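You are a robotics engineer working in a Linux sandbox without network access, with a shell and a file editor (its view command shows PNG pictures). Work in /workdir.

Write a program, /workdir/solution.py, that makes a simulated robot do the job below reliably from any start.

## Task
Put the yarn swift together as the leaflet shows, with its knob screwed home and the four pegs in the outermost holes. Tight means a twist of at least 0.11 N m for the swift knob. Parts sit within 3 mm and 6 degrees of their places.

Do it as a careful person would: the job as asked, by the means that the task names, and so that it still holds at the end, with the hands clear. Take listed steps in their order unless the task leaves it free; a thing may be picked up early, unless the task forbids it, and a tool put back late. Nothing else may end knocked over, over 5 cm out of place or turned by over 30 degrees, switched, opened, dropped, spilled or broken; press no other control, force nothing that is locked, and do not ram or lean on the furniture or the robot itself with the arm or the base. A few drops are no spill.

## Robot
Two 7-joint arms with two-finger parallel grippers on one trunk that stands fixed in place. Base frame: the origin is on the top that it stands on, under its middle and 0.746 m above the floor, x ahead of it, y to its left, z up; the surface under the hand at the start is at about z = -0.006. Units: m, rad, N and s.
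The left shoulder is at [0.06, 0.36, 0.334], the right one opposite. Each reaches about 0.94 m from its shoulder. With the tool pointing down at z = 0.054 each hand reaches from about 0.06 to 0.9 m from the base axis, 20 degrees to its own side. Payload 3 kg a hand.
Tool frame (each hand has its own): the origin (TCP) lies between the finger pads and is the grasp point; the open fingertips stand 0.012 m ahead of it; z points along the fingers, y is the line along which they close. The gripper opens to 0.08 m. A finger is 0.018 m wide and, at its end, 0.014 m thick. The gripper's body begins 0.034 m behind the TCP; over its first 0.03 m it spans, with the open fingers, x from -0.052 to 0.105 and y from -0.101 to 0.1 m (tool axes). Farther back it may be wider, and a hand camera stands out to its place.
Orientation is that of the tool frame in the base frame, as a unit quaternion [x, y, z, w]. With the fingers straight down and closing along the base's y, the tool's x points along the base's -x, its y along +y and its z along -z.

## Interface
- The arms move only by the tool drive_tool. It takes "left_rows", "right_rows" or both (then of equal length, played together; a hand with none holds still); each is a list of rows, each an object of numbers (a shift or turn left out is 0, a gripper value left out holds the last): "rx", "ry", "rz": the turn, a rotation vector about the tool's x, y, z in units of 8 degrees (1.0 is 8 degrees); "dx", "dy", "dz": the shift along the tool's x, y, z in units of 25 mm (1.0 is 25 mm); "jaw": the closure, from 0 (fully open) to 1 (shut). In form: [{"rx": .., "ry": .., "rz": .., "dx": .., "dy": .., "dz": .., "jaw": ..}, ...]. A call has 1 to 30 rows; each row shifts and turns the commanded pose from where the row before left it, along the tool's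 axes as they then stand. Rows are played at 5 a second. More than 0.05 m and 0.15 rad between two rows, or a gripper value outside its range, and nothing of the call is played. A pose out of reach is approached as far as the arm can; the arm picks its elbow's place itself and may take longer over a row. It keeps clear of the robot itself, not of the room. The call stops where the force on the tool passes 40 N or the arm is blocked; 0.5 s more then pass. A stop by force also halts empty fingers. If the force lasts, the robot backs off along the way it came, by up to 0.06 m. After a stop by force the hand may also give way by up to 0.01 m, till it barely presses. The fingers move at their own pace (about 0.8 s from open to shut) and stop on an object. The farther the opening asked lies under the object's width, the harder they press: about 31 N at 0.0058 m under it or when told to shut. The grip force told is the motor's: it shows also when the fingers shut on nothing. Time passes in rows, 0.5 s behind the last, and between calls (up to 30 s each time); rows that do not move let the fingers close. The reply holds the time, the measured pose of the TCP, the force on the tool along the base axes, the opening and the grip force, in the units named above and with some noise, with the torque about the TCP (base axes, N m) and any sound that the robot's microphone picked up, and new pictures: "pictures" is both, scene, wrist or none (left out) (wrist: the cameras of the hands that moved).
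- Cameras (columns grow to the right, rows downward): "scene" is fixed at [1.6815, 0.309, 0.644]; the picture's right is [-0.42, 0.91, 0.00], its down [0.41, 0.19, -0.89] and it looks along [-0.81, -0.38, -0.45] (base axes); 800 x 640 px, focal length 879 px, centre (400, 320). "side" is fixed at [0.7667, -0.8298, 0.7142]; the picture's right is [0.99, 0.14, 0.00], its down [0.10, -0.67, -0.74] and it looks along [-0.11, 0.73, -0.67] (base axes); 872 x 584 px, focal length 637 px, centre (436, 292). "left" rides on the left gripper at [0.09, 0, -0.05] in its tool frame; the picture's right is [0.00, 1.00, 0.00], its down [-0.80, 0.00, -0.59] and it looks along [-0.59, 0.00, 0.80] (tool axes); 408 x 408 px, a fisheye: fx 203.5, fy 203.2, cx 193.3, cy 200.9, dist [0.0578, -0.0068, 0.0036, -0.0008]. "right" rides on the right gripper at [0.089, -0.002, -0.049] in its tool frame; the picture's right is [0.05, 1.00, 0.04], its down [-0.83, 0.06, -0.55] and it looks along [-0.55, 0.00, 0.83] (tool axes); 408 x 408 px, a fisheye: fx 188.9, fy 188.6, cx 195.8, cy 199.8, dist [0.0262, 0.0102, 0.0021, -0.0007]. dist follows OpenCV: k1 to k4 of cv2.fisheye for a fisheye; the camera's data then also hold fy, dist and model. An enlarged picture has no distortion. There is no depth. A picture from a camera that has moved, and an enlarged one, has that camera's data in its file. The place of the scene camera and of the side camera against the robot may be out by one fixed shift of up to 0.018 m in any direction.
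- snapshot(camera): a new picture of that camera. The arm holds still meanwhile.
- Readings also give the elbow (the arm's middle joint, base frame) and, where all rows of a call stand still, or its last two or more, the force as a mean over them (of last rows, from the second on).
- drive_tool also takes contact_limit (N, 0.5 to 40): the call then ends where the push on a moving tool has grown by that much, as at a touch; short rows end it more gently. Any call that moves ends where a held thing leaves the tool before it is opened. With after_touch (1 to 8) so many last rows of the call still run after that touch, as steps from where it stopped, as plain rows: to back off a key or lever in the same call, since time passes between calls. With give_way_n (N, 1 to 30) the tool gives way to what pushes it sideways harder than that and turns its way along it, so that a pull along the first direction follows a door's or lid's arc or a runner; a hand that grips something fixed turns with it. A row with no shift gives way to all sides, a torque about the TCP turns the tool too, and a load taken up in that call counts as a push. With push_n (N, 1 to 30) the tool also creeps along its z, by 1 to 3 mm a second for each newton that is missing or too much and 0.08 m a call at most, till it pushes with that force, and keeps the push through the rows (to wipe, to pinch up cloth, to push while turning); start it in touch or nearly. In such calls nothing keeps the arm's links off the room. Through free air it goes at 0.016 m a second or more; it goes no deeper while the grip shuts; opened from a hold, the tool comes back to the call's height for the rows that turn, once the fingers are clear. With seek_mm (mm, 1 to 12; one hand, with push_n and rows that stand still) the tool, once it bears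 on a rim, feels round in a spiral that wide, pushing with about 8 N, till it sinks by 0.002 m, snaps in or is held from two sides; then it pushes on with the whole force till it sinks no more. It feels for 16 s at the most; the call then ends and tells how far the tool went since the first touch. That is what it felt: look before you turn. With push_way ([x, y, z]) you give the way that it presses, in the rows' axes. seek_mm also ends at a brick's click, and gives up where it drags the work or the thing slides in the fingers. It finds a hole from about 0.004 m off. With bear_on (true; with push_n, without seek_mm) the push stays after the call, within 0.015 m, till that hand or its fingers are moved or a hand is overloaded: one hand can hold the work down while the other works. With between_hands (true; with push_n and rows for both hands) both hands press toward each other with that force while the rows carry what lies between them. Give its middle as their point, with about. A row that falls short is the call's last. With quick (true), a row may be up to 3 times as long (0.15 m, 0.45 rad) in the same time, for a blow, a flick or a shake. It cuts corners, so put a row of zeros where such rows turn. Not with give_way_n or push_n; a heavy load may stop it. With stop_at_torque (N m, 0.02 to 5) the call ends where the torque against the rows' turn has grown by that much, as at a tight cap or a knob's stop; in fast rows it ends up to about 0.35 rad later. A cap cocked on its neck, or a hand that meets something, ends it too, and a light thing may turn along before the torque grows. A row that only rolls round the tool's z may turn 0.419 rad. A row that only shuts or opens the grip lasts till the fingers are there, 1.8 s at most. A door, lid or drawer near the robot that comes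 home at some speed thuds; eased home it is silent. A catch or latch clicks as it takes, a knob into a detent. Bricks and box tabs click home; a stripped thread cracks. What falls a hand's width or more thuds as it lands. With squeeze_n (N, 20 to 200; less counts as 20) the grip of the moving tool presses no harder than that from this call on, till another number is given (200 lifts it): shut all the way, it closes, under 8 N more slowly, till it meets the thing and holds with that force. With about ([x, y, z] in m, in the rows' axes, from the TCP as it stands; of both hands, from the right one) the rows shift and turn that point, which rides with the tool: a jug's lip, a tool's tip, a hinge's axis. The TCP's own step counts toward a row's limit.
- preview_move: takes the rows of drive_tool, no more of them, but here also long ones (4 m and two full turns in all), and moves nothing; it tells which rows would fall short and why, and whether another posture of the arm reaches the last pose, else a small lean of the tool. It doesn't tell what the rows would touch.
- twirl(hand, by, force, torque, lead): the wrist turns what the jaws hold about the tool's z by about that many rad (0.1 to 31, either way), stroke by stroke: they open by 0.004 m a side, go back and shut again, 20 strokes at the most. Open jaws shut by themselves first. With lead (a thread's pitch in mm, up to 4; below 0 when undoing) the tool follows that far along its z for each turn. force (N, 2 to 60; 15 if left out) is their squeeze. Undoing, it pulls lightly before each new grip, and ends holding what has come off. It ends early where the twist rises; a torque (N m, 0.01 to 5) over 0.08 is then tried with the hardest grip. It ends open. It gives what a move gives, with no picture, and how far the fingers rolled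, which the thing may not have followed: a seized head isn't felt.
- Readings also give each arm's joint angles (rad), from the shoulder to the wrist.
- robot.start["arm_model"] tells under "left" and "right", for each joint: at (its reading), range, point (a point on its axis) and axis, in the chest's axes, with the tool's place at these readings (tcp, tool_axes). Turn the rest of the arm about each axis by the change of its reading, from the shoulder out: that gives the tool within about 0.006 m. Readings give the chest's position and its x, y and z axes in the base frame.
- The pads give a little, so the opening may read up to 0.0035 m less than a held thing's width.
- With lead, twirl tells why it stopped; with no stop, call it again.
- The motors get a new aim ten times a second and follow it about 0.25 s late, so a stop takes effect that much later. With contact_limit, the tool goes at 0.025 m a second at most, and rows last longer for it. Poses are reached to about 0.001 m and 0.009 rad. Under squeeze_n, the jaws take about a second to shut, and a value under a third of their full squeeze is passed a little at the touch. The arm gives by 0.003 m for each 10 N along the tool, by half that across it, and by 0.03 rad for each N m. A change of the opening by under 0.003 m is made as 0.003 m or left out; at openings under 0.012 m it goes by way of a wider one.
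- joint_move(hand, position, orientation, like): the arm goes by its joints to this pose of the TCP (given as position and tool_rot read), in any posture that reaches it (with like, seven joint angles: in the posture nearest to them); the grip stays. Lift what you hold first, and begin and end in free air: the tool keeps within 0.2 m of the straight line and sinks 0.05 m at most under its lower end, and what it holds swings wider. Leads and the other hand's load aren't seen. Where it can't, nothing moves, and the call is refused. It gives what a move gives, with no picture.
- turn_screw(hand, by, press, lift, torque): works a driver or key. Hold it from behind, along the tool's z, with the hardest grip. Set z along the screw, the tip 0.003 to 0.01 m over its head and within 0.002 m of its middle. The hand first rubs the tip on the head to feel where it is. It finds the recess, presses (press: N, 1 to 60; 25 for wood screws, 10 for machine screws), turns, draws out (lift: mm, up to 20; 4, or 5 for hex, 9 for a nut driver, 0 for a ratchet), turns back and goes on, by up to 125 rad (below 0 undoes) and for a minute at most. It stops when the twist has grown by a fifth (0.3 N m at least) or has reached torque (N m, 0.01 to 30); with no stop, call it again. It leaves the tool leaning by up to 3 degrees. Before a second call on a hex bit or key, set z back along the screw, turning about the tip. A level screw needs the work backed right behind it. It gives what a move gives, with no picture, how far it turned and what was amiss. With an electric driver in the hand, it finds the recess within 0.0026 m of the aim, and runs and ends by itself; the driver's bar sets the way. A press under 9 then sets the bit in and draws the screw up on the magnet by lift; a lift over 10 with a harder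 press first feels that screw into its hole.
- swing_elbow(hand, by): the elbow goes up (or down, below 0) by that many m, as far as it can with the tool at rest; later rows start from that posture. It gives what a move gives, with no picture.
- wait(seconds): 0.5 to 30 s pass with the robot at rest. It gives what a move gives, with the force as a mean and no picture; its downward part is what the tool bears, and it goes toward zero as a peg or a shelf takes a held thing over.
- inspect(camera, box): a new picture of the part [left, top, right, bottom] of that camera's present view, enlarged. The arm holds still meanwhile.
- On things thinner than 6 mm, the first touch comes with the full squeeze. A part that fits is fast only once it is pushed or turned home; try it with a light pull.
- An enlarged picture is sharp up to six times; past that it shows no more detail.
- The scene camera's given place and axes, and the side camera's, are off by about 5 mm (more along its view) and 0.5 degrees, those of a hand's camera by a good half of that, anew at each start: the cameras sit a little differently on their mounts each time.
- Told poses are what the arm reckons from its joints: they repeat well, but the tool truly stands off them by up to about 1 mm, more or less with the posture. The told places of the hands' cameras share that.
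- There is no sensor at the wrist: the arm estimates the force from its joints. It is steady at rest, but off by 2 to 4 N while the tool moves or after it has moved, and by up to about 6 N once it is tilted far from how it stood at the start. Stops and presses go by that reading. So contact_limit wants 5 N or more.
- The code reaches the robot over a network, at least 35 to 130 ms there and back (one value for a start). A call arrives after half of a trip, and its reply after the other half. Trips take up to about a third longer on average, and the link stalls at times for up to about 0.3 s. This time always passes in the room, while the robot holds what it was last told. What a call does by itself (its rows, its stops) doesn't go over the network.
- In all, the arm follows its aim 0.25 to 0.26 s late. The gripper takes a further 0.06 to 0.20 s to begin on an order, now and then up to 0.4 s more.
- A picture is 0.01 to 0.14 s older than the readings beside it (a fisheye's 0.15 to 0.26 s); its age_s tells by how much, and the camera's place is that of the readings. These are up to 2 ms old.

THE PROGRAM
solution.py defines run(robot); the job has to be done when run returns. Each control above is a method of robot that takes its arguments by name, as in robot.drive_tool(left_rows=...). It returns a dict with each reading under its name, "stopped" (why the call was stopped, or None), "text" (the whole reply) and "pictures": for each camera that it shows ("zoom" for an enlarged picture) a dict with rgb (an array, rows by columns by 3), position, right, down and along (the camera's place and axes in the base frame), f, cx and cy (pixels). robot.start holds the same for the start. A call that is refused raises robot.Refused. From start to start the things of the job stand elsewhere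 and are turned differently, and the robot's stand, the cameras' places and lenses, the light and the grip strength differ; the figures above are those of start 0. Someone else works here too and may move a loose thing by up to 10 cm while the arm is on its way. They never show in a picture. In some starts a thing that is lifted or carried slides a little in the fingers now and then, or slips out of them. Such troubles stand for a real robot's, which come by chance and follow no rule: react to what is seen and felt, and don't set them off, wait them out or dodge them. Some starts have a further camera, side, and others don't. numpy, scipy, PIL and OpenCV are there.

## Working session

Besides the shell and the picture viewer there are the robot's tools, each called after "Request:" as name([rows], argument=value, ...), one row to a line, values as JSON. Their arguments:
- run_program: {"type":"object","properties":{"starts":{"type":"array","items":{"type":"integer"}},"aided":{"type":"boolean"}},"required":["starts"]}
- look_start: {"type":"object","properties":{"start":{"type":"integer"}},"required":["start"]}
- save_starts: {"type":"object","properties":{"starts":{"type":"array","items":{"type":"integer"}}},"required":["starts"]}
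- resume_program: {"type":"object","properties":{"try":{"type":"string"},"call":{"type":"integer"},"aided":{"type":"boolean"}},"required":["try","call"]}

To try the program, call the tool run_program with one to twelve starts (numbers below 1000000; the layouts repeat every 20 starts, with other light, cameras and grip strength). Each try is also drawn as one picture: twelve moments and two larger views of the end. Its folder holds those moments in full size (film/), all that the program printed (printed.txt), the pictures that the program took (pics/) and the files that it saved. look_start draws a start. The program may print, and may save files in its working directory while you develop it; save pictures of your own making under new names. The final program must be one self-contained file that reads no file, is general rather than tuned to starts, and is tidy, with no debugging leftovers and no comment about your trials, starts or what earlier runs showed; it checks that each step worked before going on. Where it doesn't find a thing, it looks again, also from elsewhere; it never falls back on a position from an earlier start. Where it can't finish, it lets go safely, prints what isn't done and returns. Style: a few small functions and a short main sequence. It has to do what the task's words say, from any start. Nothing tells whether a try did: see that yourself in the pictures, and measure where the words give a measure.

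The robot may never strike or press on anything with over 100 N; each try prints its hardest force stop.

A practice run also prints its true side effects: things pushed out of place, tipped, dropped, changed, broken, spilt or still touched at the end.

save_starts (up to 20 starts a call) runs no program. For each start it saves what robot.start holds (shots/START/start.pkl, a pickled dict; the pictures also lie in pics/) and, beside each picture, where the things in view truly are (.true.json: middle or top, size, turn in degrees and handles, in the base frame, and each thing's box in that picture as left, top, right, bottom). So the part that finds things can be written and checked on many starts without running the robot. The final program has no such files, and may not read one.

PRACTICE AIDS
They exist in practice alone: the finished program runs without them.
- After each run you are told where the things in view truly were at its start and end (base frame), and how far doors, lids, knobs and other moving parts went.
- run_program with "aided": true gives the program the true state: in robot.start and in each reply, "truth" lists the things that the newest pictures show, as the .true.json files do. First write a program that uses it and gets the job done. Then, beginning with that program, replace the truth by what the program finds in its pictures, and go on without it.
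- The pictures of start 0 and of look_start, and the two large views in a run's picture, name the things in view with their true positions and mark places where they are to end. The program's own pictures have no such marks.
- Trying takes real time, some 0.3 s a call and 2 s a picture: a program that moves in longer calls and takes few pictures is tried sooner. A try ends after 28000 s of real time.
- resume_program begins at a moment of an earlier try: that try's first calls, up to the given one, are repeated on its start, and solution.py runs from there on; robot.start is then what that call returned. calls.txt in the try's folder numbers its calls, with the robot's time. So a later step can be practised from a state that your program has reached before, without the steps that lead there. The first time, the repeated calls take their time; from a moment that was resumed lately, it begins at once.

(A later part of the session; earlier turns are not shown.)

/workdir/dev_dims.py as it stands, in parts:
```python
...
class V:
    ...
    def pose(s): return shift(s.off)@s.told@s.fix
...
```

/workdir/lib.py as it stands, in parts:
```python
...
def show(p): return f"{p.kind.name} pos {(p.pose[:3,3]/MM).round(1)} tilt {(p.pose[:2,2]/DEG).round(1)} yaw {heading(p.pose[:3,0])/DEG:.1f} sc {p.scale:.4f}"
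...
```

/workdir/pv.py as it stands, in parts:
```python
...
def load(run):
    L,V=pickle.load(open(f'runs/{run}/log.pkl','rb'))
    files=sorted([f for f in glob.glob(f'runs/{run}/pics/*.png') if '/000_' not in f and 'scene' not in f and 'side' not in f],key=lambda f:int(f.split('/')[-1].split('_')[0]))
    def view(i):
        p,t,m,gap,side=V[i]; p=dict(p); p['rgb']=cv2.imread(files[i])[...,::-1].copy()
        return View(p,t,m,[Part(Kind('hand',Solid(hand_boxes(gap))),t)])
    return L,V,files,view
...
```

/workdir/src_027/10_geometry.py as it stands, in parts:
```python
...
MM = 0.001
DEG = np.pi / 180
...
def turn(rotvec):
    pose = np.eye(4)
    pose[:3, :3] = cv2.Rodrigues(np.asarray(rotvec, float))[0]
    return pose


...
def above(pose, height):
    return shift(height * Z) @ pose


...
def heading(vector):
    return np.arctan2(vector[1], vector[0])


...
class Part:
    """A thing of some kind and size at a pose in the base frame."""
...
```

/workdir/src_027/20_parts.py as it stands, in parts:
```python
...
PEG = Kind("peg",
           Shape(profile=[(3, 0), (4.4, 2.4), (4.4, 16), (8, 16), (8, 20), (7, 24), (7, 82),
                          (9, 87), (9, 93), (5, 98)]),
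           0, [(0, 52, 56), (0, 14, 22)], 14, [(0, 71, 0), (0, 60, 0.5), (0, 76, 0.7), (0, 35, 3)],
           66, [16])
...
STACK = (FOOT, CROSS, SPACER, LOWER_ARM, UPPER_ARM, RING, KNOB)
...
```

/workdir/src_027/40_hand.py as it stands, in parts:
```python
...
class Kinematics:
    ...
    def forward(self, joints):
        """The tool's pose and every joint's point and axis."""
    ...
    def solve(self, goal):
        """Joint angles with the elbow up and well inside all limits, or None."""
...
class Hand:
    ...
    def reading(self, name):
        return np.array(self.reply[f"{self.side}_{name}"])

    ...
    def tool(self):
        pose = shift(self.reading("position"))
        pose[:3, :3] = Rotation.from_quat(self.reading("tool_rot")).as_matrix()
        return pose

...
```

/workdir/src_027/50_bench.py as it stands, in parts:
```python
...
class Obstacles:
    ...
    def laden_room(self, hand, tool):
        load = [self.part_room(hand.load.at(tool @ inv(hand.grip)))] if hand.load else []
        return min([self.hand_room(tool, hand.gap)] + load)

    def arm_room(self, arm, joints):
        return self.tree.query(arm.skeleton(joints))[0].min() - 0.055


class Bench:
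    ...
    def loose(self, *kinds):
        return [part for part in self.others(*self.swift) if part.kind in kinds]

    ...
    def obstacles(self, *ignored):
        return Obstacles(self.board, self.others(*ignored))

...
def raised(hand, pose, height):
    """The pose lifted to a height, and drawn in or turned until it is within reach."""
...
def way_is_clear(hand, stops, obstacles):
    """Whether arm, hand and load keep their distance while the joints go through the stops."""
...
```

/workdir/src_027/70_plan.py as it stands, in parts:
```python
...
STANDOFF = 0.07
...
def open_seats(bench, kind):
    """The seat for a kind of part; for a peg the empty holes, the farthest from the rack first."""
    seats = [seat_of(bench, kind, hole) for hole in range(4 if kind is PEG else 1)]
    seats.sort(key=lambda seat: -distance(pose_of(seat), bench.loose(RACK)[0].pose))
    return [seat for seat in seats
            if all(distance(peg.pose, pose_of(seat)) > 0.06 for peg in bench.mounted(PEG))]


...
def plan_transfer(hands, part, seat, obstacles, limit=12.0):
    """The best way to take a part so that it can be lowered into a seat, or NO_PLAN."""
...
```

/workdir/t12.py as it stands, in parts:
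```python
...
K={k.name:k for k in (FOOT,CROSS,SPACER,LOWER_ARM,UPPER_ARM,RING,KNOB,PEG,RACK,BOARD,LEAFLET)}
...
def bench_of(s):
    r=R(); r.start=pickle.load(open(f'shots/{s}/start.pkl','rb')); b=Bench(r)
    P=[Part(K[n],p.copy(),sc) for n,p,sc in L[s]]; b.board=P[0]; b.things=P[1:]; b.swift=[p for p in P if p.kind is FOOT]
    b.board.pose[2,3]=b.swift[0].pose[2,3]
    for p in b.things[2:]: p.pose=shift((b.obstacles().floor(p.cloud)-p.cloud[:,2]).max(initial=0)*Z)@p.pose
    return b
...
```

```bash
cd /workdir && grep -v TRUTH runs/028_start101/printed.txt | head -70 | cut -c1-220; echo ....; grep -n -B8 -A3 'Looking again' runs/028_start100/printed.txt | cut -c1-200; grep -n -B8 -A3 'Looking again' runs/028_start105/printed.txt | cut -c1-200
```

```text
  t1.2 drive right True [ 459. -251.  400.] d [-0.3 -0.4  0.2] r [0. 0. 0.] F [ 0.4 -0.4 -0.9] gap 80.1  
  t4.0 drive left True [610.  84. 400.] d [-0.3  0.   0.4] r [0. 0. 0.] F [0.2 0.2 0.4] gap 80.1  
>> find_workplace
  t8.6 jump left [370. 540. 380.] yaw -0 lean 0 gap 80.1 dq 0.01
  t10.8 jump right [ 650. -127.  446.] yaw 22 lean 0 gap 80.1 dq 0.02
  t13.4 jump right [ 639. -307.  380.] yaw 5 lean 0 gap 80.1 dq 0.11
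  t16.1 jump right [ 686. -132.  380.] yaw 20 lean 0 gap 80.1 dq 0.03
  t20.0 jump right [ 370. -540.  380.] yaw -0 lean 0 gap 80.1 dq 0.00
  t24.1 jump left [678. -47. 380.] yaw -33 lean 0 gap 80.1 dq 0.01
  t26.4 jump left [727. 120. 380.] yaw -20 lean 0 gap 80.1 dq 0.00
>> find_leaflet board
<< find_leaflet 0.89 leaflet [ 488.6 -118.8   -7.2] tilt [-28.6   1.1] yaw 87.5 cpu 1.2
>> search
<< search 0.79 spindle foot [731.7 -95.7   4. ] tilt [ 0.1 -0. ] yaw 78.2 | 0.55 spindle foot [ 526.7 -366.4   -4.5] tilt [-0.2 -1.8] yaw -102.9 cpu 1.7
>> search
<< search 0.89 spindle foot [ 526.1 -368.8    6.8] tilt [3.1 6.4] yaw -102.7 | 0.79 spindle foot [731.6 -95.7   4.2] tilt [ 0.1 -0. ] yaw -101.8 cpu 2.2
<< find_workplace spindle foot [ 526.  -369.     7.4] tilt [3.2 6.6] yaw -102.7 0.970 cpu 5.8
>> calibrate_on_foot spindle foot
  t36.0 jump left [ 456. -312.  185.] yaw -147 lean 0 gap 80.1 dq 0.04
  t38.3 jump left [ 456. -312.  270.] yaw -147 lean 0 gap 80.1 dq 0.05
  t41.1 jump left [ 486. -289.  270.] yaw -57 lean 0 gap 80.1 dq 0.01
  t42.1 jump left [ 497. -306.  185.] yaw -57 lean 0 gap 80.1 dq 0.02
  t44.3 jump left [ 497. -306.  220.] yaw -57 lean 0 gap 80.1 dq 0.02
  t47.1 jump left [ 518. -271.  220.] yaw 33 lean 0 gap 80.1 dq 0.03
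  t48.2 jump left [ 530. -287.  185.] yaw 33 lean 0 gap 80.1 dq 0.02
Looking again, as the spindle foot is not where it was.
  t53.0 gap 92.1 -> 80.1 grip 0.1 F [ 0.2 -0.7  0.3] 
  t54.7 drive left False [ 530. -287.  295.] d [ -0.34   1.01 -55.57] r [-0.08 -0.14  0.05] F [ 0.4 -0.3 -0.1] gap 80.1  
  t56.1 drive right True [ 370. -540.  400.] d [-0.2  0.2  0.3] r [-0.15 -0.2  -0.01] F [-0.8  0.1 -1.3] gap 80.1  
  t58.3 drive left False [ 530. -286.  400.] d [  -1.5    1.2 -149.1] r [-0.05  0.03 19.42] F [ 1.7 -1.9  0.5] gap 80.1  
>> find_workplace
  t64.4 jump left [370. 540. 380.] yaw -0 lean 0 gap 80.1 dq 0.00
  t66.9 jump right [ 671. -161.  446.] yaw 42 lean 0 gap 80.1 dq 0.01
  t69.5 jump right [ 650. -336.  380.] yaw 26 lean 0 gap 80.1 dq 0.12
  t72.2 jump right [ 702. -158.  380.] yaw 41 lean 0 gap 80.1 dq 0.02
  t76.1 jump right [ 370. -540.  380.] yaw -0 lean 0 gap 80.1 dq 0.00
  t79.6 jump left [667. -75. 380.] yaw -13 lean 0 gap 80.1 dq 0.04
  t82.2 jump left [722.  90. 380.] yaw 1 lean 0 gap 80.1 dq 0.04
>> find_leaflet board
<< find_leaflet 0.91 leaflet [ 488.8 -118.7   -7.2] tilt [-28.6   1.3] yaw 87.6 cpu 1.6
>> search
<< search 0.80 spindle foot [731.1 -96.9   5.8] tilt [-0.1  0.1] yaw -101.8 | 0.50 spindle foot [ 526.  -368.5   -0.7] tilt [ 1.5 -0.3] yaw -102.8 cpu 2.1
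>> search
<< search 0.90 spindle foot [ 524.5 -368.3    1.7] tilt [ 6.  -1.2] yaw 77.2 | 0.80 spindle foot [731.  -96.9   6.3] tilt [-0.2  0.1] yaw 78.2 cpu 2.3
<< find_workplace spindle foot [ 524.2 -368.2   -1.8] tilt [ 6.  -1.2] yaw 77.2 0.971 cpu 6.7
>> calibrate_on_foot spindle foot
Looking again, as the left camera cannot get there.
  t93.3 drive right True [ 370. -540.  400.] d [ 0.   0.4 -0.3] r [-0.21 -0.15 -0.1 ] F [-0.5  0.6 -1.3] gap 80.1  
  t96.2 drive left True [722.  90. 400.] d [ 0.39 -0.21 -0.2 ] r [-0.09 -0.13 -0.07] F [-0.1 -0.8  0.9] gap 80.1  
>> find_workplace
  t101.0 jump left [370. 540. 380.] yaw -0 lean 0 gap 80.1 dq 0.01
  t104.2 jump right [642. -95. 446.] yaw 4 lean 0 gap 80.1 dq 0.03
  t106.7 jump right [ 641. -280.  380.] yaw -12 lean 0 gap 80.1 dq 0.10
  t109.3 jump right [ 681. -106.  380.] yaw 3 lean 0 gap 80.1 dq 0.03
  t113.0 jump right [ 370. -540.  380.] yaw -0 lean 0 gap 80.1 dq 0.01
  t116.4 jump left [694. -27. 380.] yaw -51 lean 0 gap 80.1 dq 0.07
  t118.8 jump left [740. 143. 380.] yaw -37 lean 0 gap 80.1 dq 0.01
>> find_leaflet board
<< find_leaflet 0.91 leaflet [ 488.7 -118.9   -6.4] tilt [-28.7   0.9] yaw 87.5 cpu 1.5
>> search
<< search 0.74 spindle foot [731.7 -95.1   4.4] tilt [-0.  -0.2] yaw 78.3 | 0.65 spindle foot [ 528.8 -359.2    3.6] tilt [1.8 7. ] yaw 76.9 cpu 2.0
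>> search
<< search 0.75 spindle foot [731.6 -95.1   4.9] tilt [-0.  -0.2] yaw -101.7 | 0.67 spindle foot [ 529.9 -354.4    8.3] tilt [1.4 5. ] yaw 76.9 cpu 2.3
<< find_workplace spindle foot [732.3 -95.1   2.6] tilt [-0.3 -0.1] yaw 78.3 0.978 cpu 6.7
>> calibrate_on_foot spindle foot
  t128.8 jump left [ 694. -116.  182.] yaw -124 lean 0 gap 80.1 dq 0.02
  t133.0 jump left [714. -83. 182.] yaw -34 lean 0 gap 80.1 dq 0.03
  t137.0 jump left [737. -53. 182.] yaw 56 lean 0 gap 80.1 dq 0.01
<< calibrate_on_foot 0.88 d [-0.18  0.06 -0.02] r [-0.12  0.05  0.04] spindle foot [733.2 -96.1   0.2] tilt [-0. -0.] yaw 78.2 0.9831 cpu 1.1
>> calibrate_on_foot spindle foot
....
90-  t170.9 jump left [ 491. -132.   88.] yaw -129 lean 0 gap 80.1 dq 0.03
91-  #4 measure True 0.56 cross foot [ 451.5 -176.8    1.3] tilt [-1.2  8.2] yaw 50.9 d [4.06 8.75 1.82] r [-8.2  -1.17  0.28]
92-  t173.4 jump left [ 494. -121.   93.] yaw -129 lean 8 gap 80.1 dq 0.04
93-  #5 measure True 0.57 cross foot [ 449.7 -172.4   14.6] tilt [6.2 0.6] yaw 50.4 d [-1.82  4.37  3.11] r [ 7.53  7.31 -1.39]
94-<< approach left 2.3 [69. -0. 19.] pitch 0 cpu 1.1
95-  t176.1 gap 48.2 -> 47.9 grip 0.0 F [-0.1  2.2  0. ] 
96-  t177.1 drive left True [ 498. -122.   78.] d [ 0.36 -0.05  0.93] r [ 0.02 -0.03 -0.07] F [-1.6  1.8  1.2] gap 47.9  
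97-  t179.5 drive left False [ 495. -120.   28.] d [ 1.07 -0.98 12.89] r [-0.03 -0.18 -0.07] F [-0.1  1.   2.6] gap 47.9 stopped in row 9 (left hand): the force on the tool changed by as much as was a
98:Looking again, as the fingers met something beside the cross foot.
99-  t182.6 gap 59.9 -> 59.8 grip 0.0 F [-2.   1.1  2.6] 
100-  t185.1 drive left True [ 496. -121.  151.] d [ 0.   0.3 -0.1] r [ 0.06  0.15 -0.  ] F [-0.5  1.1  0.1] gap 60.0  
101-TRUTH cross foot [0.51, -0.161, 0.013] -128.0 0
360-  t824.2 gap 44.8 -> 44.8 grip 0.1 F [-1.7 -0.4  0.9] 
361-  t825.0 drive left True [626. -80. 102.] d [ 0.   0.3 -2.4] r [ 0.    0.   -0.57] F [-1.2 -0.6 -0.1] gap 44.8  
362-<< twist_knob 0.33 cpu 0.0
363-  t826.0 gap 56.8 -> 56.8 grip 0.1 F [-0.9 -1.2  0. ] 
364-  t827.6 drive left True [626. -80. 172.] d [-0.2  0.7 -2.9] r [ 0.    0.   -0.57] F [-0.2 -1.1  0.5] gap 56.8  
365-  #66 measure True 0.95 upper arm [626.  -78.7  61.7] tilt [ 0.  -0.1] yaw 136.2 d [ 1.86 -1.08 -0.22] r [-0.1   0.01 -3.35]
366->> transfer peg
367->> approach peg
368:Looking again, as there is no clear way for the left hand.
369-  t834.8 gap 68.8 -> 68.9 grip 0.0 F [-0.6 -1.1  0.7] 
370-  t837.5 drive left True [626. -80. 282.] d [ 0.67  0.6  -2.8 ] r [ 0.    0.   -0.57] F [-0.5 -0.7  0.2] gap 68.9  
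371-TRUTH cross foot [0.626, -0.079, 0.011] -43.0 0
```

```bash
cd /workdir && cat runs/02[68]_start*/printed.txt | grep 'measure True' | awk '{k=$5; s=int($4*20)/20; c[k" "s]++} END{for(i in c) print i,c[i]}' | sort | awk '{if($1!=p){printf "\n%s:",$1;p=$1} printf " %s(%s)",$2,$3}'; echo; grep -H 'measure True 0.[56]' runs/02[68]_start*/printed.txt | sed 's/runs.//; s/.printed.txt//' | cut -c1-170 | head -50; grep -A1 -h 'ledge [0-9]* miss 0' runs/02[68]_start*/printed.txt | grep 'False' | cut -c1-150
```

```text
cross: 0.55(2) 0.85(14) 0.9(78) 0.95(96)
knob: 0.65(1) 0.75(28) 0.8(52) 0.85(108) 0.9(90) 0.95(5)
lower: 0.8(5) 0.85(15) 0.9(152) 0.95(124)
peg: 0.7(1) 0.75(10) 0.8(37) 0.85(108) 0.9(198) 0.95(44)
ring: 0.7(1) 0.75(1) 0.8(6) 0.85(25) 0.9(82) 0.95(18)
spacer: 0.7(3) 0.75(4) 0.8(12) 0.85(31) 0.9(73) 0.95(10)
spindle: 0.55(1) 0.6(1) 0.65(4) 0.7(6) 0.75(18) 0.8(66) 0.85(74) 0.9(62) 0.95(5)
upper: 0.7(1) 0.75(15) 0.8(32) 0.85(45) 0.9(122) 0.95(129)
026_start107:  #57 measure True 0.66 spindle foot [614.9 -84.7   2.1] tilt [0. 0.] yaw 53.2 d [-0.94  0.83  0.07] r [0.02 0.03 0.22]
026_start110:  #58 measure True 0.65 spindle foot [579.4 -68.6  -0.3] tilt [0.1 0. ] yaw 131.3 d [-0.6  -0.3  -0.24] r [ -0.04  -0.01 -10.43]
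026_start110:  #61 measure True 0.63 spindle foot [579.4 -68.5  -0.5] tilt [0.1 0.1] yaw 119.5 d [ 0.    0.08 -0.19] r [ -0.03  -0.01 -11.8 ]
026_start111:  #66 measure True 0.66 spindle foot [625.4 -90.6   3.6] tilt [ 0.2 -0.1] yaw -126.8 d [ 0.47 -0.59  0.01] r [-0.01  0.   -3.32]
026_start112:  #56 measure True 0.69 knob [ 613.1 -121.7   97.6] tilt [ 0.3 -0.3] yaw -131.1 d [ 0.24  0.01 -0.15] r [0.05 0.09 0.1 ]
028_start100:  #4 measure True 0.56 cross foot [ 451.5 -176.8    1.3] tilt [-1.2  8.2] yaw 50.9 d [4.06 8.75 1.82] r [-8.2  -1.17  0.28]
028_start100:  #5 measure True 0.57 cross foot [ 449.7 -172.4   14.6] tilt [6.2 0.6] yaw 50.4 d [-1.82  4.37  3.11] r [ 7.53  7.31 -1.39]
028_start100:  #29 measure True 0.59 spindle foot [ 627.6 -119.2   -0.3] tilt [ 0.1 -0. ] yaw 49.9 d [ 0.15 -0.27 -0.  ] r [ 0.  0. -0.]
028_start119:  #53 measure True 0.66 spindle foot [ 565.3 -215.9    5.4] tilt [0.1 0. ] yaw -136.2 d [-0.87 -0.65 -0.04] r [-0.    0.   -2.44]
  t431.0 drive right False [ 625. -133.  106.] d [0.19 0.23 4.43] r [ 0.14  0.09 -0.05] F [1.1 0.5 3.5] gap 30.2 stopped in row 3 (right hand): the fo
  t396.8 drive right False [ 633. -161.   97.] d [0.64 0.01 3.86] r [-0.04  0.02 -0.14] F [-1.5  0.7  0.2] gap 28.9 stopped in row 3 (right hand): the
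  t622.8 drive right False [580. -68.  96.] d [ 0.24 -0.14  4.42] r [ 0.18 -0.24  0.06] F [-0.1 -0.2 -0.3] gap 28.8 stopped in row 3 (right hand): the
  t421.9 drive right False [ 613. -121.   99.] d [ 0.3  -0.18  3.71] r [0.05 0.01 0.1 ] F [-0.2  1.6  2.9] gap 28.1 stopped in row 3 (right hand): the
  t235.5 drive right False [680. -81.  45.] d [ 0.32  0.72 47.8 ] r [-0.05 -0.09  0.01] F [-0.2 -0.2 -2.3] gap 33.8 stopped in row 4 (right hand): the
  t206.3 drive left False [457. -98.  42.] d [ 0.86 -0.43 50.93] r [-0.24 -0.3  -0.05] F [-1.7 -0.2 -2.1] gap 35.3 stopped in row 4 (left hand): the f
  t456.4 drive right False [628. -78.  99.] d [-0.22 -0.03  3.96] r [-0.19  0.01 -0.07] F [0.6 0.6 1. ] gap 30.5 stopped in row 3 (right hand): the fo
  t339.7 drive right False [644. -65.  78.] d [ 0.42  0.6  20.6 ] r [ 0.23 -0.1  -0.16] F [-2.2  0.1 -1. ] gap 28.1 stopped in row 3 (right hand): the
  t456.9 drive right False [ 625. -142.   96.] d [ 0.29 -0.13  4.19] r [-0.01  0.08  0.07] F [-0.7  0.9  1. ] gap 29.0 stopped in row 3 (right hand): 
  t347.8 drive left False [624. -96.  64.] d [ 0.24  0.29 56.46] r [-0.13  0.13  0.03] F [ 0.1 -1.   1.2] gap 36.5 stopped in row 4 (left hand): the f
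```

```bash
cd /workdir && grep -n -A22 '>> draw_nearer' runs/028_start101/printed.txt | grep -v -e 'TRUTH [^s]' -e 'TRUTH s[kp]' | cut -c1-180; grep -n -A32 '>> spot_aside upper' runs/028_start101/printed.txt | cut -c1-180
```

```text
131:>> draw_nearer upper arm
132-  t200.7 jump left [909. 222.  88.] yaw 129 lean 42 gap 80.1 dq 0.05
133-  t201.4 gap 80.0 -> 80.1 grip 0.1 F [0.8 0.4 1.7] 
134-  #0 measure True 0.97 upper arm [906.8 100.8  -1. ] tilt [ 0.7 -0.1] yaw 89.3 d [-0.79 -0.59 -0.2 ] r [0.13 0.74 0.08]
135-  t206.3 drive left True [908. 221.  18.] d [ 0.18 -0.12  0.17] r [-0.14  0.    0.03] F [-0.8 -0.5  1.7] gap 80.1  
136-  t209.1 drive left True [858. 222.  18.] d [0.18 0.1  0.47] r [-0.15 -0.15  0.05] F [ 0.9 -1.3  4.6] gap 80.1  
137-  t209.9 gap 92.1 -> 80.1 grip 0.0 F [-0.2 -1.3  1.9] 
138-  t211.5 drive left True [858. 222.  88.] d [-0.72  0.06  0.19] r [-0.09 -0.03 -0.03] F [0.2 0.  0.5] gap 80.1  
139-Looking again, as the upper arm had to be drawn nearer.
140-  t215.3 gap 92.1 -> 80.1 grip 0.1 F [0.  0.1 0.6] 
141-  t217.9 drive left True [858. 222. 198.] d [-0.23  0.29  0.21] r [-0.09 -0.03 -0.03] F [0.9 0.  0.4] gap 80.1  
144-TRUTH swift arm [0.824, -0.385, 0.009] -103.0 0
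145-TRUTH swift arm [0.891, 0.101, 0.009] -81.0 180
151-TRUTH swift knob [0.808, -0.023, 0.012] 155.0 0
--
200:>> draw_nearer upper arm
201-  t290.9 jump right [ 370. -540.  380.] yaw -0 lean 0 gap 44.5 dq 0.00
202-  t294.4 jump left [873. 221.  88.] yaw -41 lean 18 gap 80.1 dq 0.04
203-  t295.2 gap 80.0 -> 80.1 grip 0.1 F [0.2 0.2 0.4] 
204-  #5 measure True 0.96 upper arm [891.1 100.1  -0.5] tilt [-0.1  0. ] yaw 98.5 d [-0.23 -1.48  0.44] r [ 0.   -0.06  0.01]
205-  t300.0 drive left True [873. 219.  18.] d [ 0.26 -0.16  0.15] r [-0.17 -0.15 -0.15] F [-0.3 -0.7  1.5] gap 80.1  
206-  t302.7 drive left True [824. 212.  18.] d [-0.39 -0.43 -0.05] r [ 0.19  0.03 -0.04] F [1.8 0.2 1.2] gap 80.1  
207-  t303.5 gap 92.1 -> 80.1 grip 0.1 F [1.7 0.2 1.2] 
208-  t305.0 drive left True [824. 212.  88.] d [ 0.2  -0.03  0.58] r [ 0.18  0.01 -0.02] F [1.2 0.4 0.5] gap 80.1  
209-Looking again, as the upper arm had to be drawn nearer.
210-  t308.9 gap 92.1 -> 80.1 grip 0.0 F [1.2 0.3 0.7] 
211-  t311.4 drive left True [824. 212. 198.] d [ 0.17 -0.22  0.35] r [0.17 0.02 0.09] F [-1.2 -1.2  0.2] gap 80.1  
214-TRUTH swift arm [0.824, -0.385, 0.009] -103.0 0
215-TRUTH swift arm [0.873, 0.098, 0.009] -73.0 180
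221-TRUTH swift knob [0.616, -0.4, 0.012] -57.0 0
```

```bash
cd /workdir && ls runs/028_start105 && grep -n -E ' 8(2[5-9]|3[0-9])\.[0-9]' runs/028_start105/calls.txt | cut -c1-200; sed -n 322,400p runs/028_start105/printed.txt | grep -v TRUTH | grep -e jump -e '>>' -e '<< appr' | cut -c1-150; cat truth.py | head -20; cat ed.py
```

```text
calls.txt
film
film.png
log.pkl
pics
printed.txt
solution.py
440:440 825.0 s drive_tool
441:441 826.0 s drive_tool
442:442 827.6 s drive_tool
443:443 828.8 s wait
444:444 828.9 s inspect
445:445 829.0 s inspect
446:446 832.5 s wait
447:447 833.6 s wait
448:448 834.8 s drive_tool
449:449 837.5 s drive_tool
450:450 837.6 s snapshot
>> twist_knob
>> twist_knob
>> twist_knob
>> twist_knob
>> twist_knob
>> twist_knob
>> twist_knob
>> transfer peg
>> approach peg
>> take_stock
  t841.1 jump left [370. 540. 380.] yaw -0 lean 0 gap 68.9 dq 0.02
  t842.9 jump right [ 367. -358.  378.] yaw 0 lean 0 gap 42.6 dq 0.00
  t848.2 jump right [ 508. -211.  378.] yaw 18 lean 0 gap 80.1 dq 0.01
  t851.7 jump right [643. -58. 378.] yaw 27 lean 0 gap 80.1 dq 0.01
  t856.4 jump right [ 370. -540.  380.] yaw -0 lean 0 gap 80.1 dq 0.01
  t859.9 jump left [ 410. -286.  378.] yaw -62 lean 0 gap 68.9 dq 0.05
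  t864.3 jump left [ 529. -126.  378.] yaw -46 lean 0 gap 79.8 dq 0.03
  t867.8 jump left [645.  21. 378.] yaw -30 lean 0 gap 79.8 dq 0.01
  t870.7 jump left [761. 159. 378.] yaw -16 lean 0 gap 79.8 dq 0.01
>> locate_board
import pickle,json,glob,numpy as np
def truth(s):
    T={}
    for f in glob.glob(f'shots/{s}/pics/*.true.json'):
        for t in json.load(open(f))['things']: T[(t['name'],tuple(t['centre']))]=t
    return [t for k,t in sorted(T.items())]
def sub(f,a,b,n=1):
    s=open(f).read(); assert s.count(a)>=1,(f,a); assert n==0 or s.count(a)==1,('many',f,a); open(f,'w').write(s.replace(a,b))
def between(f,a,b,new):
    s=open(f).read(); i=s.index(a); j=s.index(b,i+1) if b else len(s); open(f,'w').write(s[:i]+new+s[j:])
```

```bash
cd /workdir && cat > t19.py <<'E'
from t12 import *
LOG,VIEWS=pickle.load(open('runs/028_start105/log.pkl','rb'))
b=bench_of(5); e=LOG[66]
b.things=[Part(K[n],p,sc) for n,p,sc in e['others']]+[Part(K[e['kind']],e['after'],e['scale'])]
b.board.scale=e['scale']
b.swift=[next(p for p in b.things if p.kind is k) for k in STACK]
b.board.pose[2,3]=b.swift[0].pose[2,3]
h=b.hands[1]; tool=VIEWS[e['views'][0]][1]; print(tool.round(3), heading(-tool[:3,0])/DEG)
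print(h.arm.limits, h.arm.solve(tool))
for s in (-.6,-.4,-.2,0,.2,.4,.6): print(s,h.arm.solve(above(tool,.05)@turn(s*Z)))
seats=open_seats(b,PEG)
for p in b.loose(PEG):
    pl=plan_transfer(b.hands,p,seats[0],b.obstacles(p)); print(pl.cost,pl.hand and pl.hand.side, pl.hand and pl.hand.arm.solve(above(p.pose@pl.grip,STANDOFF)))
E
python t19.py; grep jump runs/028_start105/printed.txt | awk '{t=substr($1,2)+0; if(t>480&&t<830)print}'
```

```text
[[ 0.284  0.959 -0.001  0.626]
 [ 0.959 -0.284  0.005 -0.079]
 [ 0.005 -0.003 -1.     0.169]
 [ 0.     0.     0.     1.   ]] -106.52377488241008
[[-2.86234  2.86234]
 [-1.72788  1.72788]
 [-2.86234  2.86234]
 [ 0.10472  3.03687]
 [-2.86234  2.86234]
 [-0.57596  3.12414]
 [-3.64774  2.07694]] [ 0.66106637  0.69245449  0.          1.47723627 -0.00396945  0.97599807 -1.19583247]
-0.6 [ 0.66116715  0.63130644  0.          1.44609663 -0.0037641   1.06828543 -0.59614131]
-0.4 [ 0.66114897  0.63131737  0.          1.44607827 -0.00376417  1.0682928  -0.79615947]
-0.2 [ 0.66113202  0.63133724  0.          1.44604499 -0.00376423  1.06830616 -0.99617644]
0 [ 0.66111698  0.63136525  0.          1.44599812 -0.00376426  1.06832497 -1.19619153]
0.2 [ 0.66110444  0.63140028  0.          1.44593954 -0.00376427  1.06834848 -1.39620414]
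0.4 [ 0.6610949   0.63144093  0.          1.44587157 -0.00376425  1.06837576 -1.59621377]
0.6 [ 0.66108875  0.6314856   0.          1.44579693 -0.00376422  1.06840572 -1.79622004]
1.3104369825266176 left [ 0.23117736  0.69210561  0.          1.56278781 -0.00009862  0.88653969 -2.00792788]
1.1407254596104166 left [ 0.35264474  0.59562737  0.          1.72989336 -0.00014444  0.81586512 -0.83922789]
1.3513514931398398 left [ 0.27046101  0.57737215  0.          1.76251982 -0.00048537  0.8016651   0.91142295]
1.1690879868871908 left [ 0.16511645  0.6837875   0.          1.57751927  0.00027065  0.87965591 -1.28882561]
  t486.9 jump left [ 483. -270.  170.] yaw 21 lean 0 gap 32.5 dq 0.01
  t490.3 jump left [628. -78. 151.] yaw -69 lean 0 gap 32.5 dq 0.02
  t538.1 jump left [628. -79. 183.] yaw -80 lean 0 gap 63.0 dq 0.02
```

```bash
cd /workdir && cat >> t19.py <<'E'
h.reply=dict(h.reply); h.reply['left_joint angles']=h.arm.solve(tool); h.reply['left_finger_gap']=0.0568; h.aim=above(tool,.003)
for p in b.loose(PEG):
  pl=plan_transfer(b.hands,p,seats[0],b.obstacles(p)); goal=above(p.pose@pl.grip,STANDOFF); ob=b.obstacles()
  print(show(p),goal[:3,3])
  for height in (0,0.17,0.22,0.27,.33):
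    stops=[raised(h,pose,height) for pose in (h.aim,goal) if pose[2,3]<height-0.02]+[goal]
    print(height,way_is_clear(h,stops,ob))
    P=[h.reading("joint angles")]+[h.arm.solve(s) for s in stops]
    if height==0.22:
      for s,e in zip(P,P[1:]): print('   ',[(round(ob.laden_room(h,h.arm.forward(j)[0])/MM),round(ob.arm_room(h.arm,j)/MM)) for j in np.linspace(s,e,int(abs(e-s).max()/.05)+4)])
E
python t19.py | tail -42; sed -n 296,322p runs/028_start105/printed.txt | cut -c1-170
```

```text
0.4 [ 0.6610949   0.63144093  0.          1.44587157 -0.00376425  1.06837576 -1.59621377]
0.6 [ 0.66108875  0.6314856   0.          1.44579693 -0.00376422  1.06840572 -1.79622004]
1.3104369825266176 left [ 0.23117736  0.69210561  0.          1.56278781 -0.00009862  0.88653969 -2.00792788]
1.1407254596104166 left [ 0.35264474  0.59562737  0.          1.72989336 -0.00014444  0.81586512 -0.83922789]
1.3513514931398398 left [ 0.27046101  0.57737215  0.          1.76251982 -0.00048537  0.8016651   0.91142295]
1.1690879868871908 left [ 0.16511645  0.6837875   0.          1.57751927  0.00027065  0.87965591 -1.28882561]
peg pos [744.3 198.7  -1.8] tilt [-0. -0.] yaw 51.7 sc 0.9954 [0.74426631 0.19873373 0.13886398]
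0 True
0.17 True
0.22 True
    [(49, 177), (60, 183), (60, 189), (60, 195), (60, 201)]
    [(60, 201), (60, 202), (60, 202), (60, 202), (60, 201), (60, 201), (60, 200), (60, 200), (60, 199), (60, 199), (60, 198), (60, 197), (60, 197), (60, 197), (60, 197), (60, 197), (60, 197), (60, 197), (60, 198), (60, 199)]
    [(60, 199), (60, 190), (60, 181), (60, 172), (54, 163), (40, 154)]
0.27 True
0.33 True
peg pos [688.8 128.4  -1.4] tilt [-0. -0.] yaw 51.7 sc 0.9954 [0.68880419 0.12844012 0.1392854 ]
0 True
0.17 True
0.22 True
    [(49, 177), (60, 183), (60, 189), (60, 195), (60, 201)]
    [(60, 201), (60, 203), (60, 203), (60, 203), (60, 203), (60, 203), (60, 202), (60, 200), (60, 199), (60, 199), (60, 199)]
    [(60, 199), (60, 191), (60, 182), (60, 174), (60, 166), (51, 158), (40, 150)]
0.27 True
0.33 True
peg pos [699.  182.8  -1.8] tilt [-0. -0.] yaw 51.7 sc 0.9954 [0.69895117 0.18282317 0.1389196 ]
0 True
0.17 True
0.22 True
    [(49, 177), (60, 183), (60, 189), (60, 195), (60, 201)]
    [(60, 201), (60, 202), (60, 202), (60, 203), (60, 203), (60, 203), (60, 203), (60, 203), (60, 203), (60, 203), (60, 203), (60, 203), (60, 203), (60, 203), (60, 203), (60, 203), (60, 203), (60, 203), (60, 203), (60, 203), (60, 203), (60, 202), (60, 202), (60, 201), (60, 201), (60, 200), (60, 200), (60, 200), (60, 200), (60, 199), (60, 199), (60, 199), (60, 199), (60, 199), (60, 199), (60, 199), (60, 199), (60, 199), (60, 199), (60, 198), (60, 198), (60, 198), (60, 198), (60, 197), (60, 197), (60, 197)]
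    [(60, 197), (60, 189), (60, 180), (60, 172), (60, 164), (51, 156), (40, 148)]
0.27 True
0.33 True
peg pos [750.9 244.6  -1.8] tilt [-0.  0.] yaw 51.7 sc 0.9954 [0.75083718 0.24465757 0.13886543]
0 True
0.17 True
0.22 True
    [(49, 177), (60, 183), (60, 189), (60, 195), (60, 201)]
    [(60, 201), (60, 202), (60, 202), (60, 201), (60, 200), (60, 199), (60, 197), (60, 197), (60, 197), (60, 197), (60, 198), (60, 200), (60, 203)]
    [(60, 203), (60, 194), (60, 185), (60, 176), (53, 168), (39, 159)]
0.27 True
0.33 True
  #57 measure True 0.85 spindle foot [627.9 -77.7  -1.7] tilt [ 0.1 -0.1] yaw -128.6 d [ 0.08  0.37 -0.06] r [-0.   -0.   -0.06]
  t492.8 drive left True [628. -79. 136.] d [ 0.16 -0.23  0.27] r [ 0.1  -0.08  0.01] F [0.9 1.2 0.9] gap 32.5  
  ledge 0 miss 0
  t494.2 drive left True [628. -79. 119.] d [ 0.06 -0.03 -0.23] r [ 0.   -0.02  0.01] F [ 0.4 -0.2  1.1] gap 32.5  
  t496.5 drive left True [628. -79. 116.] d [-0.04 -0.13  0.37] r [ 0.   -0.02  0.01] F [-1.4 -0.2  1.6] gap 32.5  
  #58 measure True 0.80 knob [628.1 -78.   98. ] tilt [ 0.2 -0. ] yaw 21.3 d [ 0.11 -0.09  0.08] r [-0.02  0.18 -0.07]
  t532.0 twirl False rolled 6.999 strokes 4 None
  t533.0 gap 63.0 -> 63.0 grip 0.1 F [ 0.6 -0.1  0.6] 
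  t534.6 drive left True [628. -78. 183.] d [ 0.   0.4 -0.2] r [0. 0. 0.] F [1.3 0.2 0.4] gap 63.0  
  #59 measure True 0.78 spindle foot [626.9 -77.4  -1.7] tilt [ 0.1 -0.1] yaw -130.8 d [-1.    0.26  0.  ] r [-0.    0.   -2.19]
  #60 measure True 0.85 knob [627.7 -78.6  95.4] tilt [ 0.1 -0.1] yaw 10.3 d [-0.47 -0.58 -2.61] r [  0.   -0.1 -11. ]
<< transfer True knob [627.7 -78.6  95.4] tilt [ 0.1 -0.1] yaw 10.3 off [ 0.4  1.2 -2.2] cpu 1.4
>> screw_home
>> approach knob
  t538.1 jump left [628. -79. 183.] yaw -80 lean 0 gap 63.0 dq 0.02
  #61 measure True 0.86 knob [627.7 -78.8  95.3] tilt [ 0.  -0.1] yaw 9.8 d [ 0.03 -0.24 -0.13] r [-0.03 -0.12 -0.49]
<< approach left 1.4 [ 0.  0. 18.] pitch 0 cpu 0.6
  t540.6 gap 45.8 -> 45.9 grip 0.1 F [ 1.1 -0.5 -0.9] 
  t541.4 drive left True [628. -79. 163.] d [ 0.2  -0.08  0.3 ] r [ 0.1   0.01 -0.19] F [-0.5 -0.7  0.5] gap 45.9  
  t544.2 drive left True [628. -79. 113.] d [-0.   -0.28 -0.1 ] r [ 0.1   0.01 -0.19] F [0.7 0.4 0.1] gap 45.9  
  t612.2 twirl False rolled 10.001 strokes 9 None
  #62 measure True 0.84 knob [627.6 -78.7  93.2] tilt [-0.  -0.2] yaw 6.4 d [-0.13  0.11 -2.07] r [ 0.11 -0.01 -3.47]
  t615.5 drive left True [628. -79. 111.] d [ 0.04 -0.12  0.93] r [0.21 0.16 0.06] F [-0.7  0.1  0.3] gap 50.7  
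  t675.3 twirl False rolled 10.001 strokes 7 None
  #63 measure True 0.87 knob [627.  -78.6  91.1] tilt [-0.  -0.2] yaw 2.9 d [-0.52  0.12 -2.11] r [-0.    0.01 -3.45]
  t678.4 drive left True [627. -79. 109.] d [0.47 0.77 0.14] r [-0.35  0.2   0.01] F [ 1.  -1.4  0.3] gap 50.4  
  t738.1 twirl False rolled 9.25 strokes 8 None
```

```bash
cd /workdir && cat > solution.py <<'E'
def run(robot):
    r=robot.wait(seconds=0.5)
    print(r['text'])
E
```

```text
(no output)
```

Request:
resume_program(try="028_start105", call=443, aided=true)

```text
start 105: the program ran to its end; ended at 830 s after 1 calls; force stops 0; side effects: none; picture: runs/029_start105/film.png
truly, at the start (base frame, m): cross foot middle [0.508, -0.013, 0.01], turned -171.0 degrees; turned spacer middle [0.584, -0.399, 0.019], turned -175.0 degrees; swift arm middle [0.572, -0.318, 0.008], turned -129.0 degrees; swift arm middle [0.838, 0.015, 0.008], turned -129.0 degrees; nylon ring middle [0.431, -0.362, 0.003], turned 114.0 degrees; skein peg middle [0.689, 0.128, 0.05], turned 7.0 degrees; skein peg middle [0.699, 0.182, 0.048], turned 3.0 degrees; skein peg middle [0.744, 0.198, 0.05], turned -152.0 degrees; skein peg middle [0.75, 0.244, 0.048], turned 26.0 degrees; swift knob middle [0.812, 0.067, 0.01], turned 118.0 degrees; spindle foot middle [0.628, -0.078, 0.049], turned 52.0 degrees; green project board middle [0.656, -0.1, 0.004], turned 52.0 degrees; yarn swift leaflet middle [0.3, 0.061, 0.124], turned 52.0 degrees
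truly, at the end (base frame, m): cross foot middle [0.626, -0.079, 0.011], turned -43.0 degrees; turned spacer middle [0.627, -0.079, 0.043], turned 0.0 degrees; swift arm middle [0.626, -0.079, 0.072], turned -134.0 degrees; swift arm middle [0.626, -0.079, 0.071], turned 136.0 degrees; nylon ring middle [0.626, -0.079, 0.084], turned -177.0 degrees; skein peg middle [0.689, 0.127, 0.05], turned 7.0 degrees; skein peg middle [0.699, 0.182, 0.048], turned 3.0 degrees; skein peg middle [0.744, 0.198, 0.05], turned -152.0 degrees; skein peg middle [0.751, 0.244, 0.048], turned 26.0 degrees; swift knob middle [0.626, -0.079, 0.101], turned 59.0 degrees; spindle foot middle [0.626, -0.079, 0.049], turned 46.0 degrees; green project board middle [0.656, -0.1, 0.004], turned 52.0 degrees; yarn swift leaflet middle [0.3, 0.061, 0.124], turned 52.0 degrees
time_s: 829.9
left_position: [0.6256, -0.0793, 0.1691]
left_tool_rot: [0.802, 0.598, 0.001, -0.001]
left_wrist_force: [-0.5, -1.1, 0.7]
left_mean force: [-0.49, -1.08, 0.65]
left_moment: [0.08, -0.15, -0.05]
left_finger_gap: 0.0568
left_grasp_force: 0.1
left_joint angles: [-0.119, 1.155, 1.215, 1.41, -1.091, 1.321, -0.707]
left_elbow: [0.3681, 0.3189, 0.4349]
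right_position: [0.3701, -0.5396, 0.38]
right_tool_rot: [-0.001, 1.0, 0.0, 0.0]
right_wrist_force: [1.3, -0.2, -0.1]
right_mean force: [1.3, -0.16, -0.19]
right_moment: [0.1, 0.1, -0.04]
right_finger_gap: 0.0426
right_grasp_force: 0.1
right_joint angles: [-0.524, -0.628, -0.002, 2.541, 0.0, 1.229, -0.527]
right_elbow: [-0.043, -0.3011, 0.638]
chest position: [0.0, 0.0001, 0.3341]
chest axes: [[1.0, 0.0, 0.0], [0.0, 1.0, 0.0], [0.0, 0.0, 1.0]]
```

```bash
cd /workdir && cat > solution.py <<'E'
def run(robot):
    for by in (0.3,0.3,0.3,0.05):
        try:
            r=robot.swing_elbow(hand='left',by=by)
            print(r['time_s'],r['stopped'],r['left_position'],r['left_tool_rot'],r['left_joint angles'],r['left_elbow'], r['text'][:200].split('\n')[0])
        except robot.Refused as e: print('refused',e)
E
```

```text
(no output)
```

Request:
resume_program(try="028_start105", call=443, aided=true)

```text
start 105: the program ran to its end; ended at 834 s after 4 calls; force stops 0; side effects: none; picture: runs/030_start105/film.png
truly, at the start (base frame, m): cross foot middle [0.508, -0.013, 0.01], turned -171.0 degrees; turned spacer middle [0.584, -0.399, 0.019], turned -175.0 degrees; swift arm middle [0.572, -0.318, 0.008], turned -129.0 degrees; swift arm middle [0.838, 0.015, 0.008], turned -129.0 degrees; nylon ring middle [0.431, -0.362, 0.003], turned 114.0 degrees; skein peg middle [0.689, 0.128, 0.05], turned 7.0 degrees; skein peg middle [0.699, 0.182, 0.048], turned 3.0 degrees; skein peg middle [0.744, 0.198, 0.05], turned -152.0 degrees; skein peg middle [0.75, 0.244, 0.048], turned 26.0 degrees; swift knob middle [0.812, 0.067, 0.01], turned 118.0 degrees; spindle foot middle [0.628, -0.078, 0.049], turned 52.0 degrees; green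 project board middle [0.656, -0.1, 0.004], turned 52.0 degrees; yarn swift leaflet middle [0.3, 0.061, 0.124], turned 52.0 degrees
truly, at the end (base frame, m): cross foot middle [0.626, -0.079, 0.011], turned -43.0 degrees; turned spacer middle [0.627, -0.079, 0.043], turned 0.0 degrees; swift arm middle [0.626, -0.079, 0.072], turned -134.0 degrees; swift arm middle [0.626, -0.079, 0.071], turned 136.0 degrees; nylon ring middle [0.626, -0.079, 0.084], turned -177.0 degrees; skein peg middle [0.689, 0.127, 0.05], turned 7.0 degrees; skein peg middle [0.699, 0.182, 0.048], turned 3.0 degrees; skein peg middle [0.744, 0.198, 0.05], turned -152.0 degrees; skein peg middle [0.751, 0.244, 0.048], turned 26.0 degrees; swift knob middle [0.626, -0.079, 0.101], turned 59.0 degrees; spindle foot middle [0.626, -0.079, 0.049], turned 46.0 degrees; green project board middle [0.656, -0.1, 0.004], turned 52.0 degrees; yarn swift leaflet middle [0.3, 0.061, 0.124], turned 52.0 degrees
830.7 None [0.6257, -0.0793, 0.1693] [0.801, 0.598, 0.001, -0.001] [0.41, 0.719, 0.321, 1.473, -0.253, 0.993, -1.061] [0.2939, 0.229, 0.5199] time_s: 830.7
831.7 None [0.6259, -0.0789, 0.1692] [0.801, 0.598, 0.001, -0.001] [0.41, 0.719, 0.323, 1.473, -0.257, 0.993, -1.061] [0.2949, 0.2299, 0.5198] time_s: 831.7
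832.6 None [0.6259, -0.079, 0.1692] [0.801, 0.598, 0.001, -0.001] [0.41, 0.719, 0.323, 1.473, -0.257, 0.993, -1.061] [0.2949, 0.2299, 0.5198] time_s: 832.6
833.5 None [0.6259, -0.079, 0.1692] [0.801, 0.598, 0.001, -0.001] [0.41, 0.719, 0.323, 1.473, -0.257, 0.993, -1.061] [0.2949, 0.2299, 0.5198] time_s: 833.5
```

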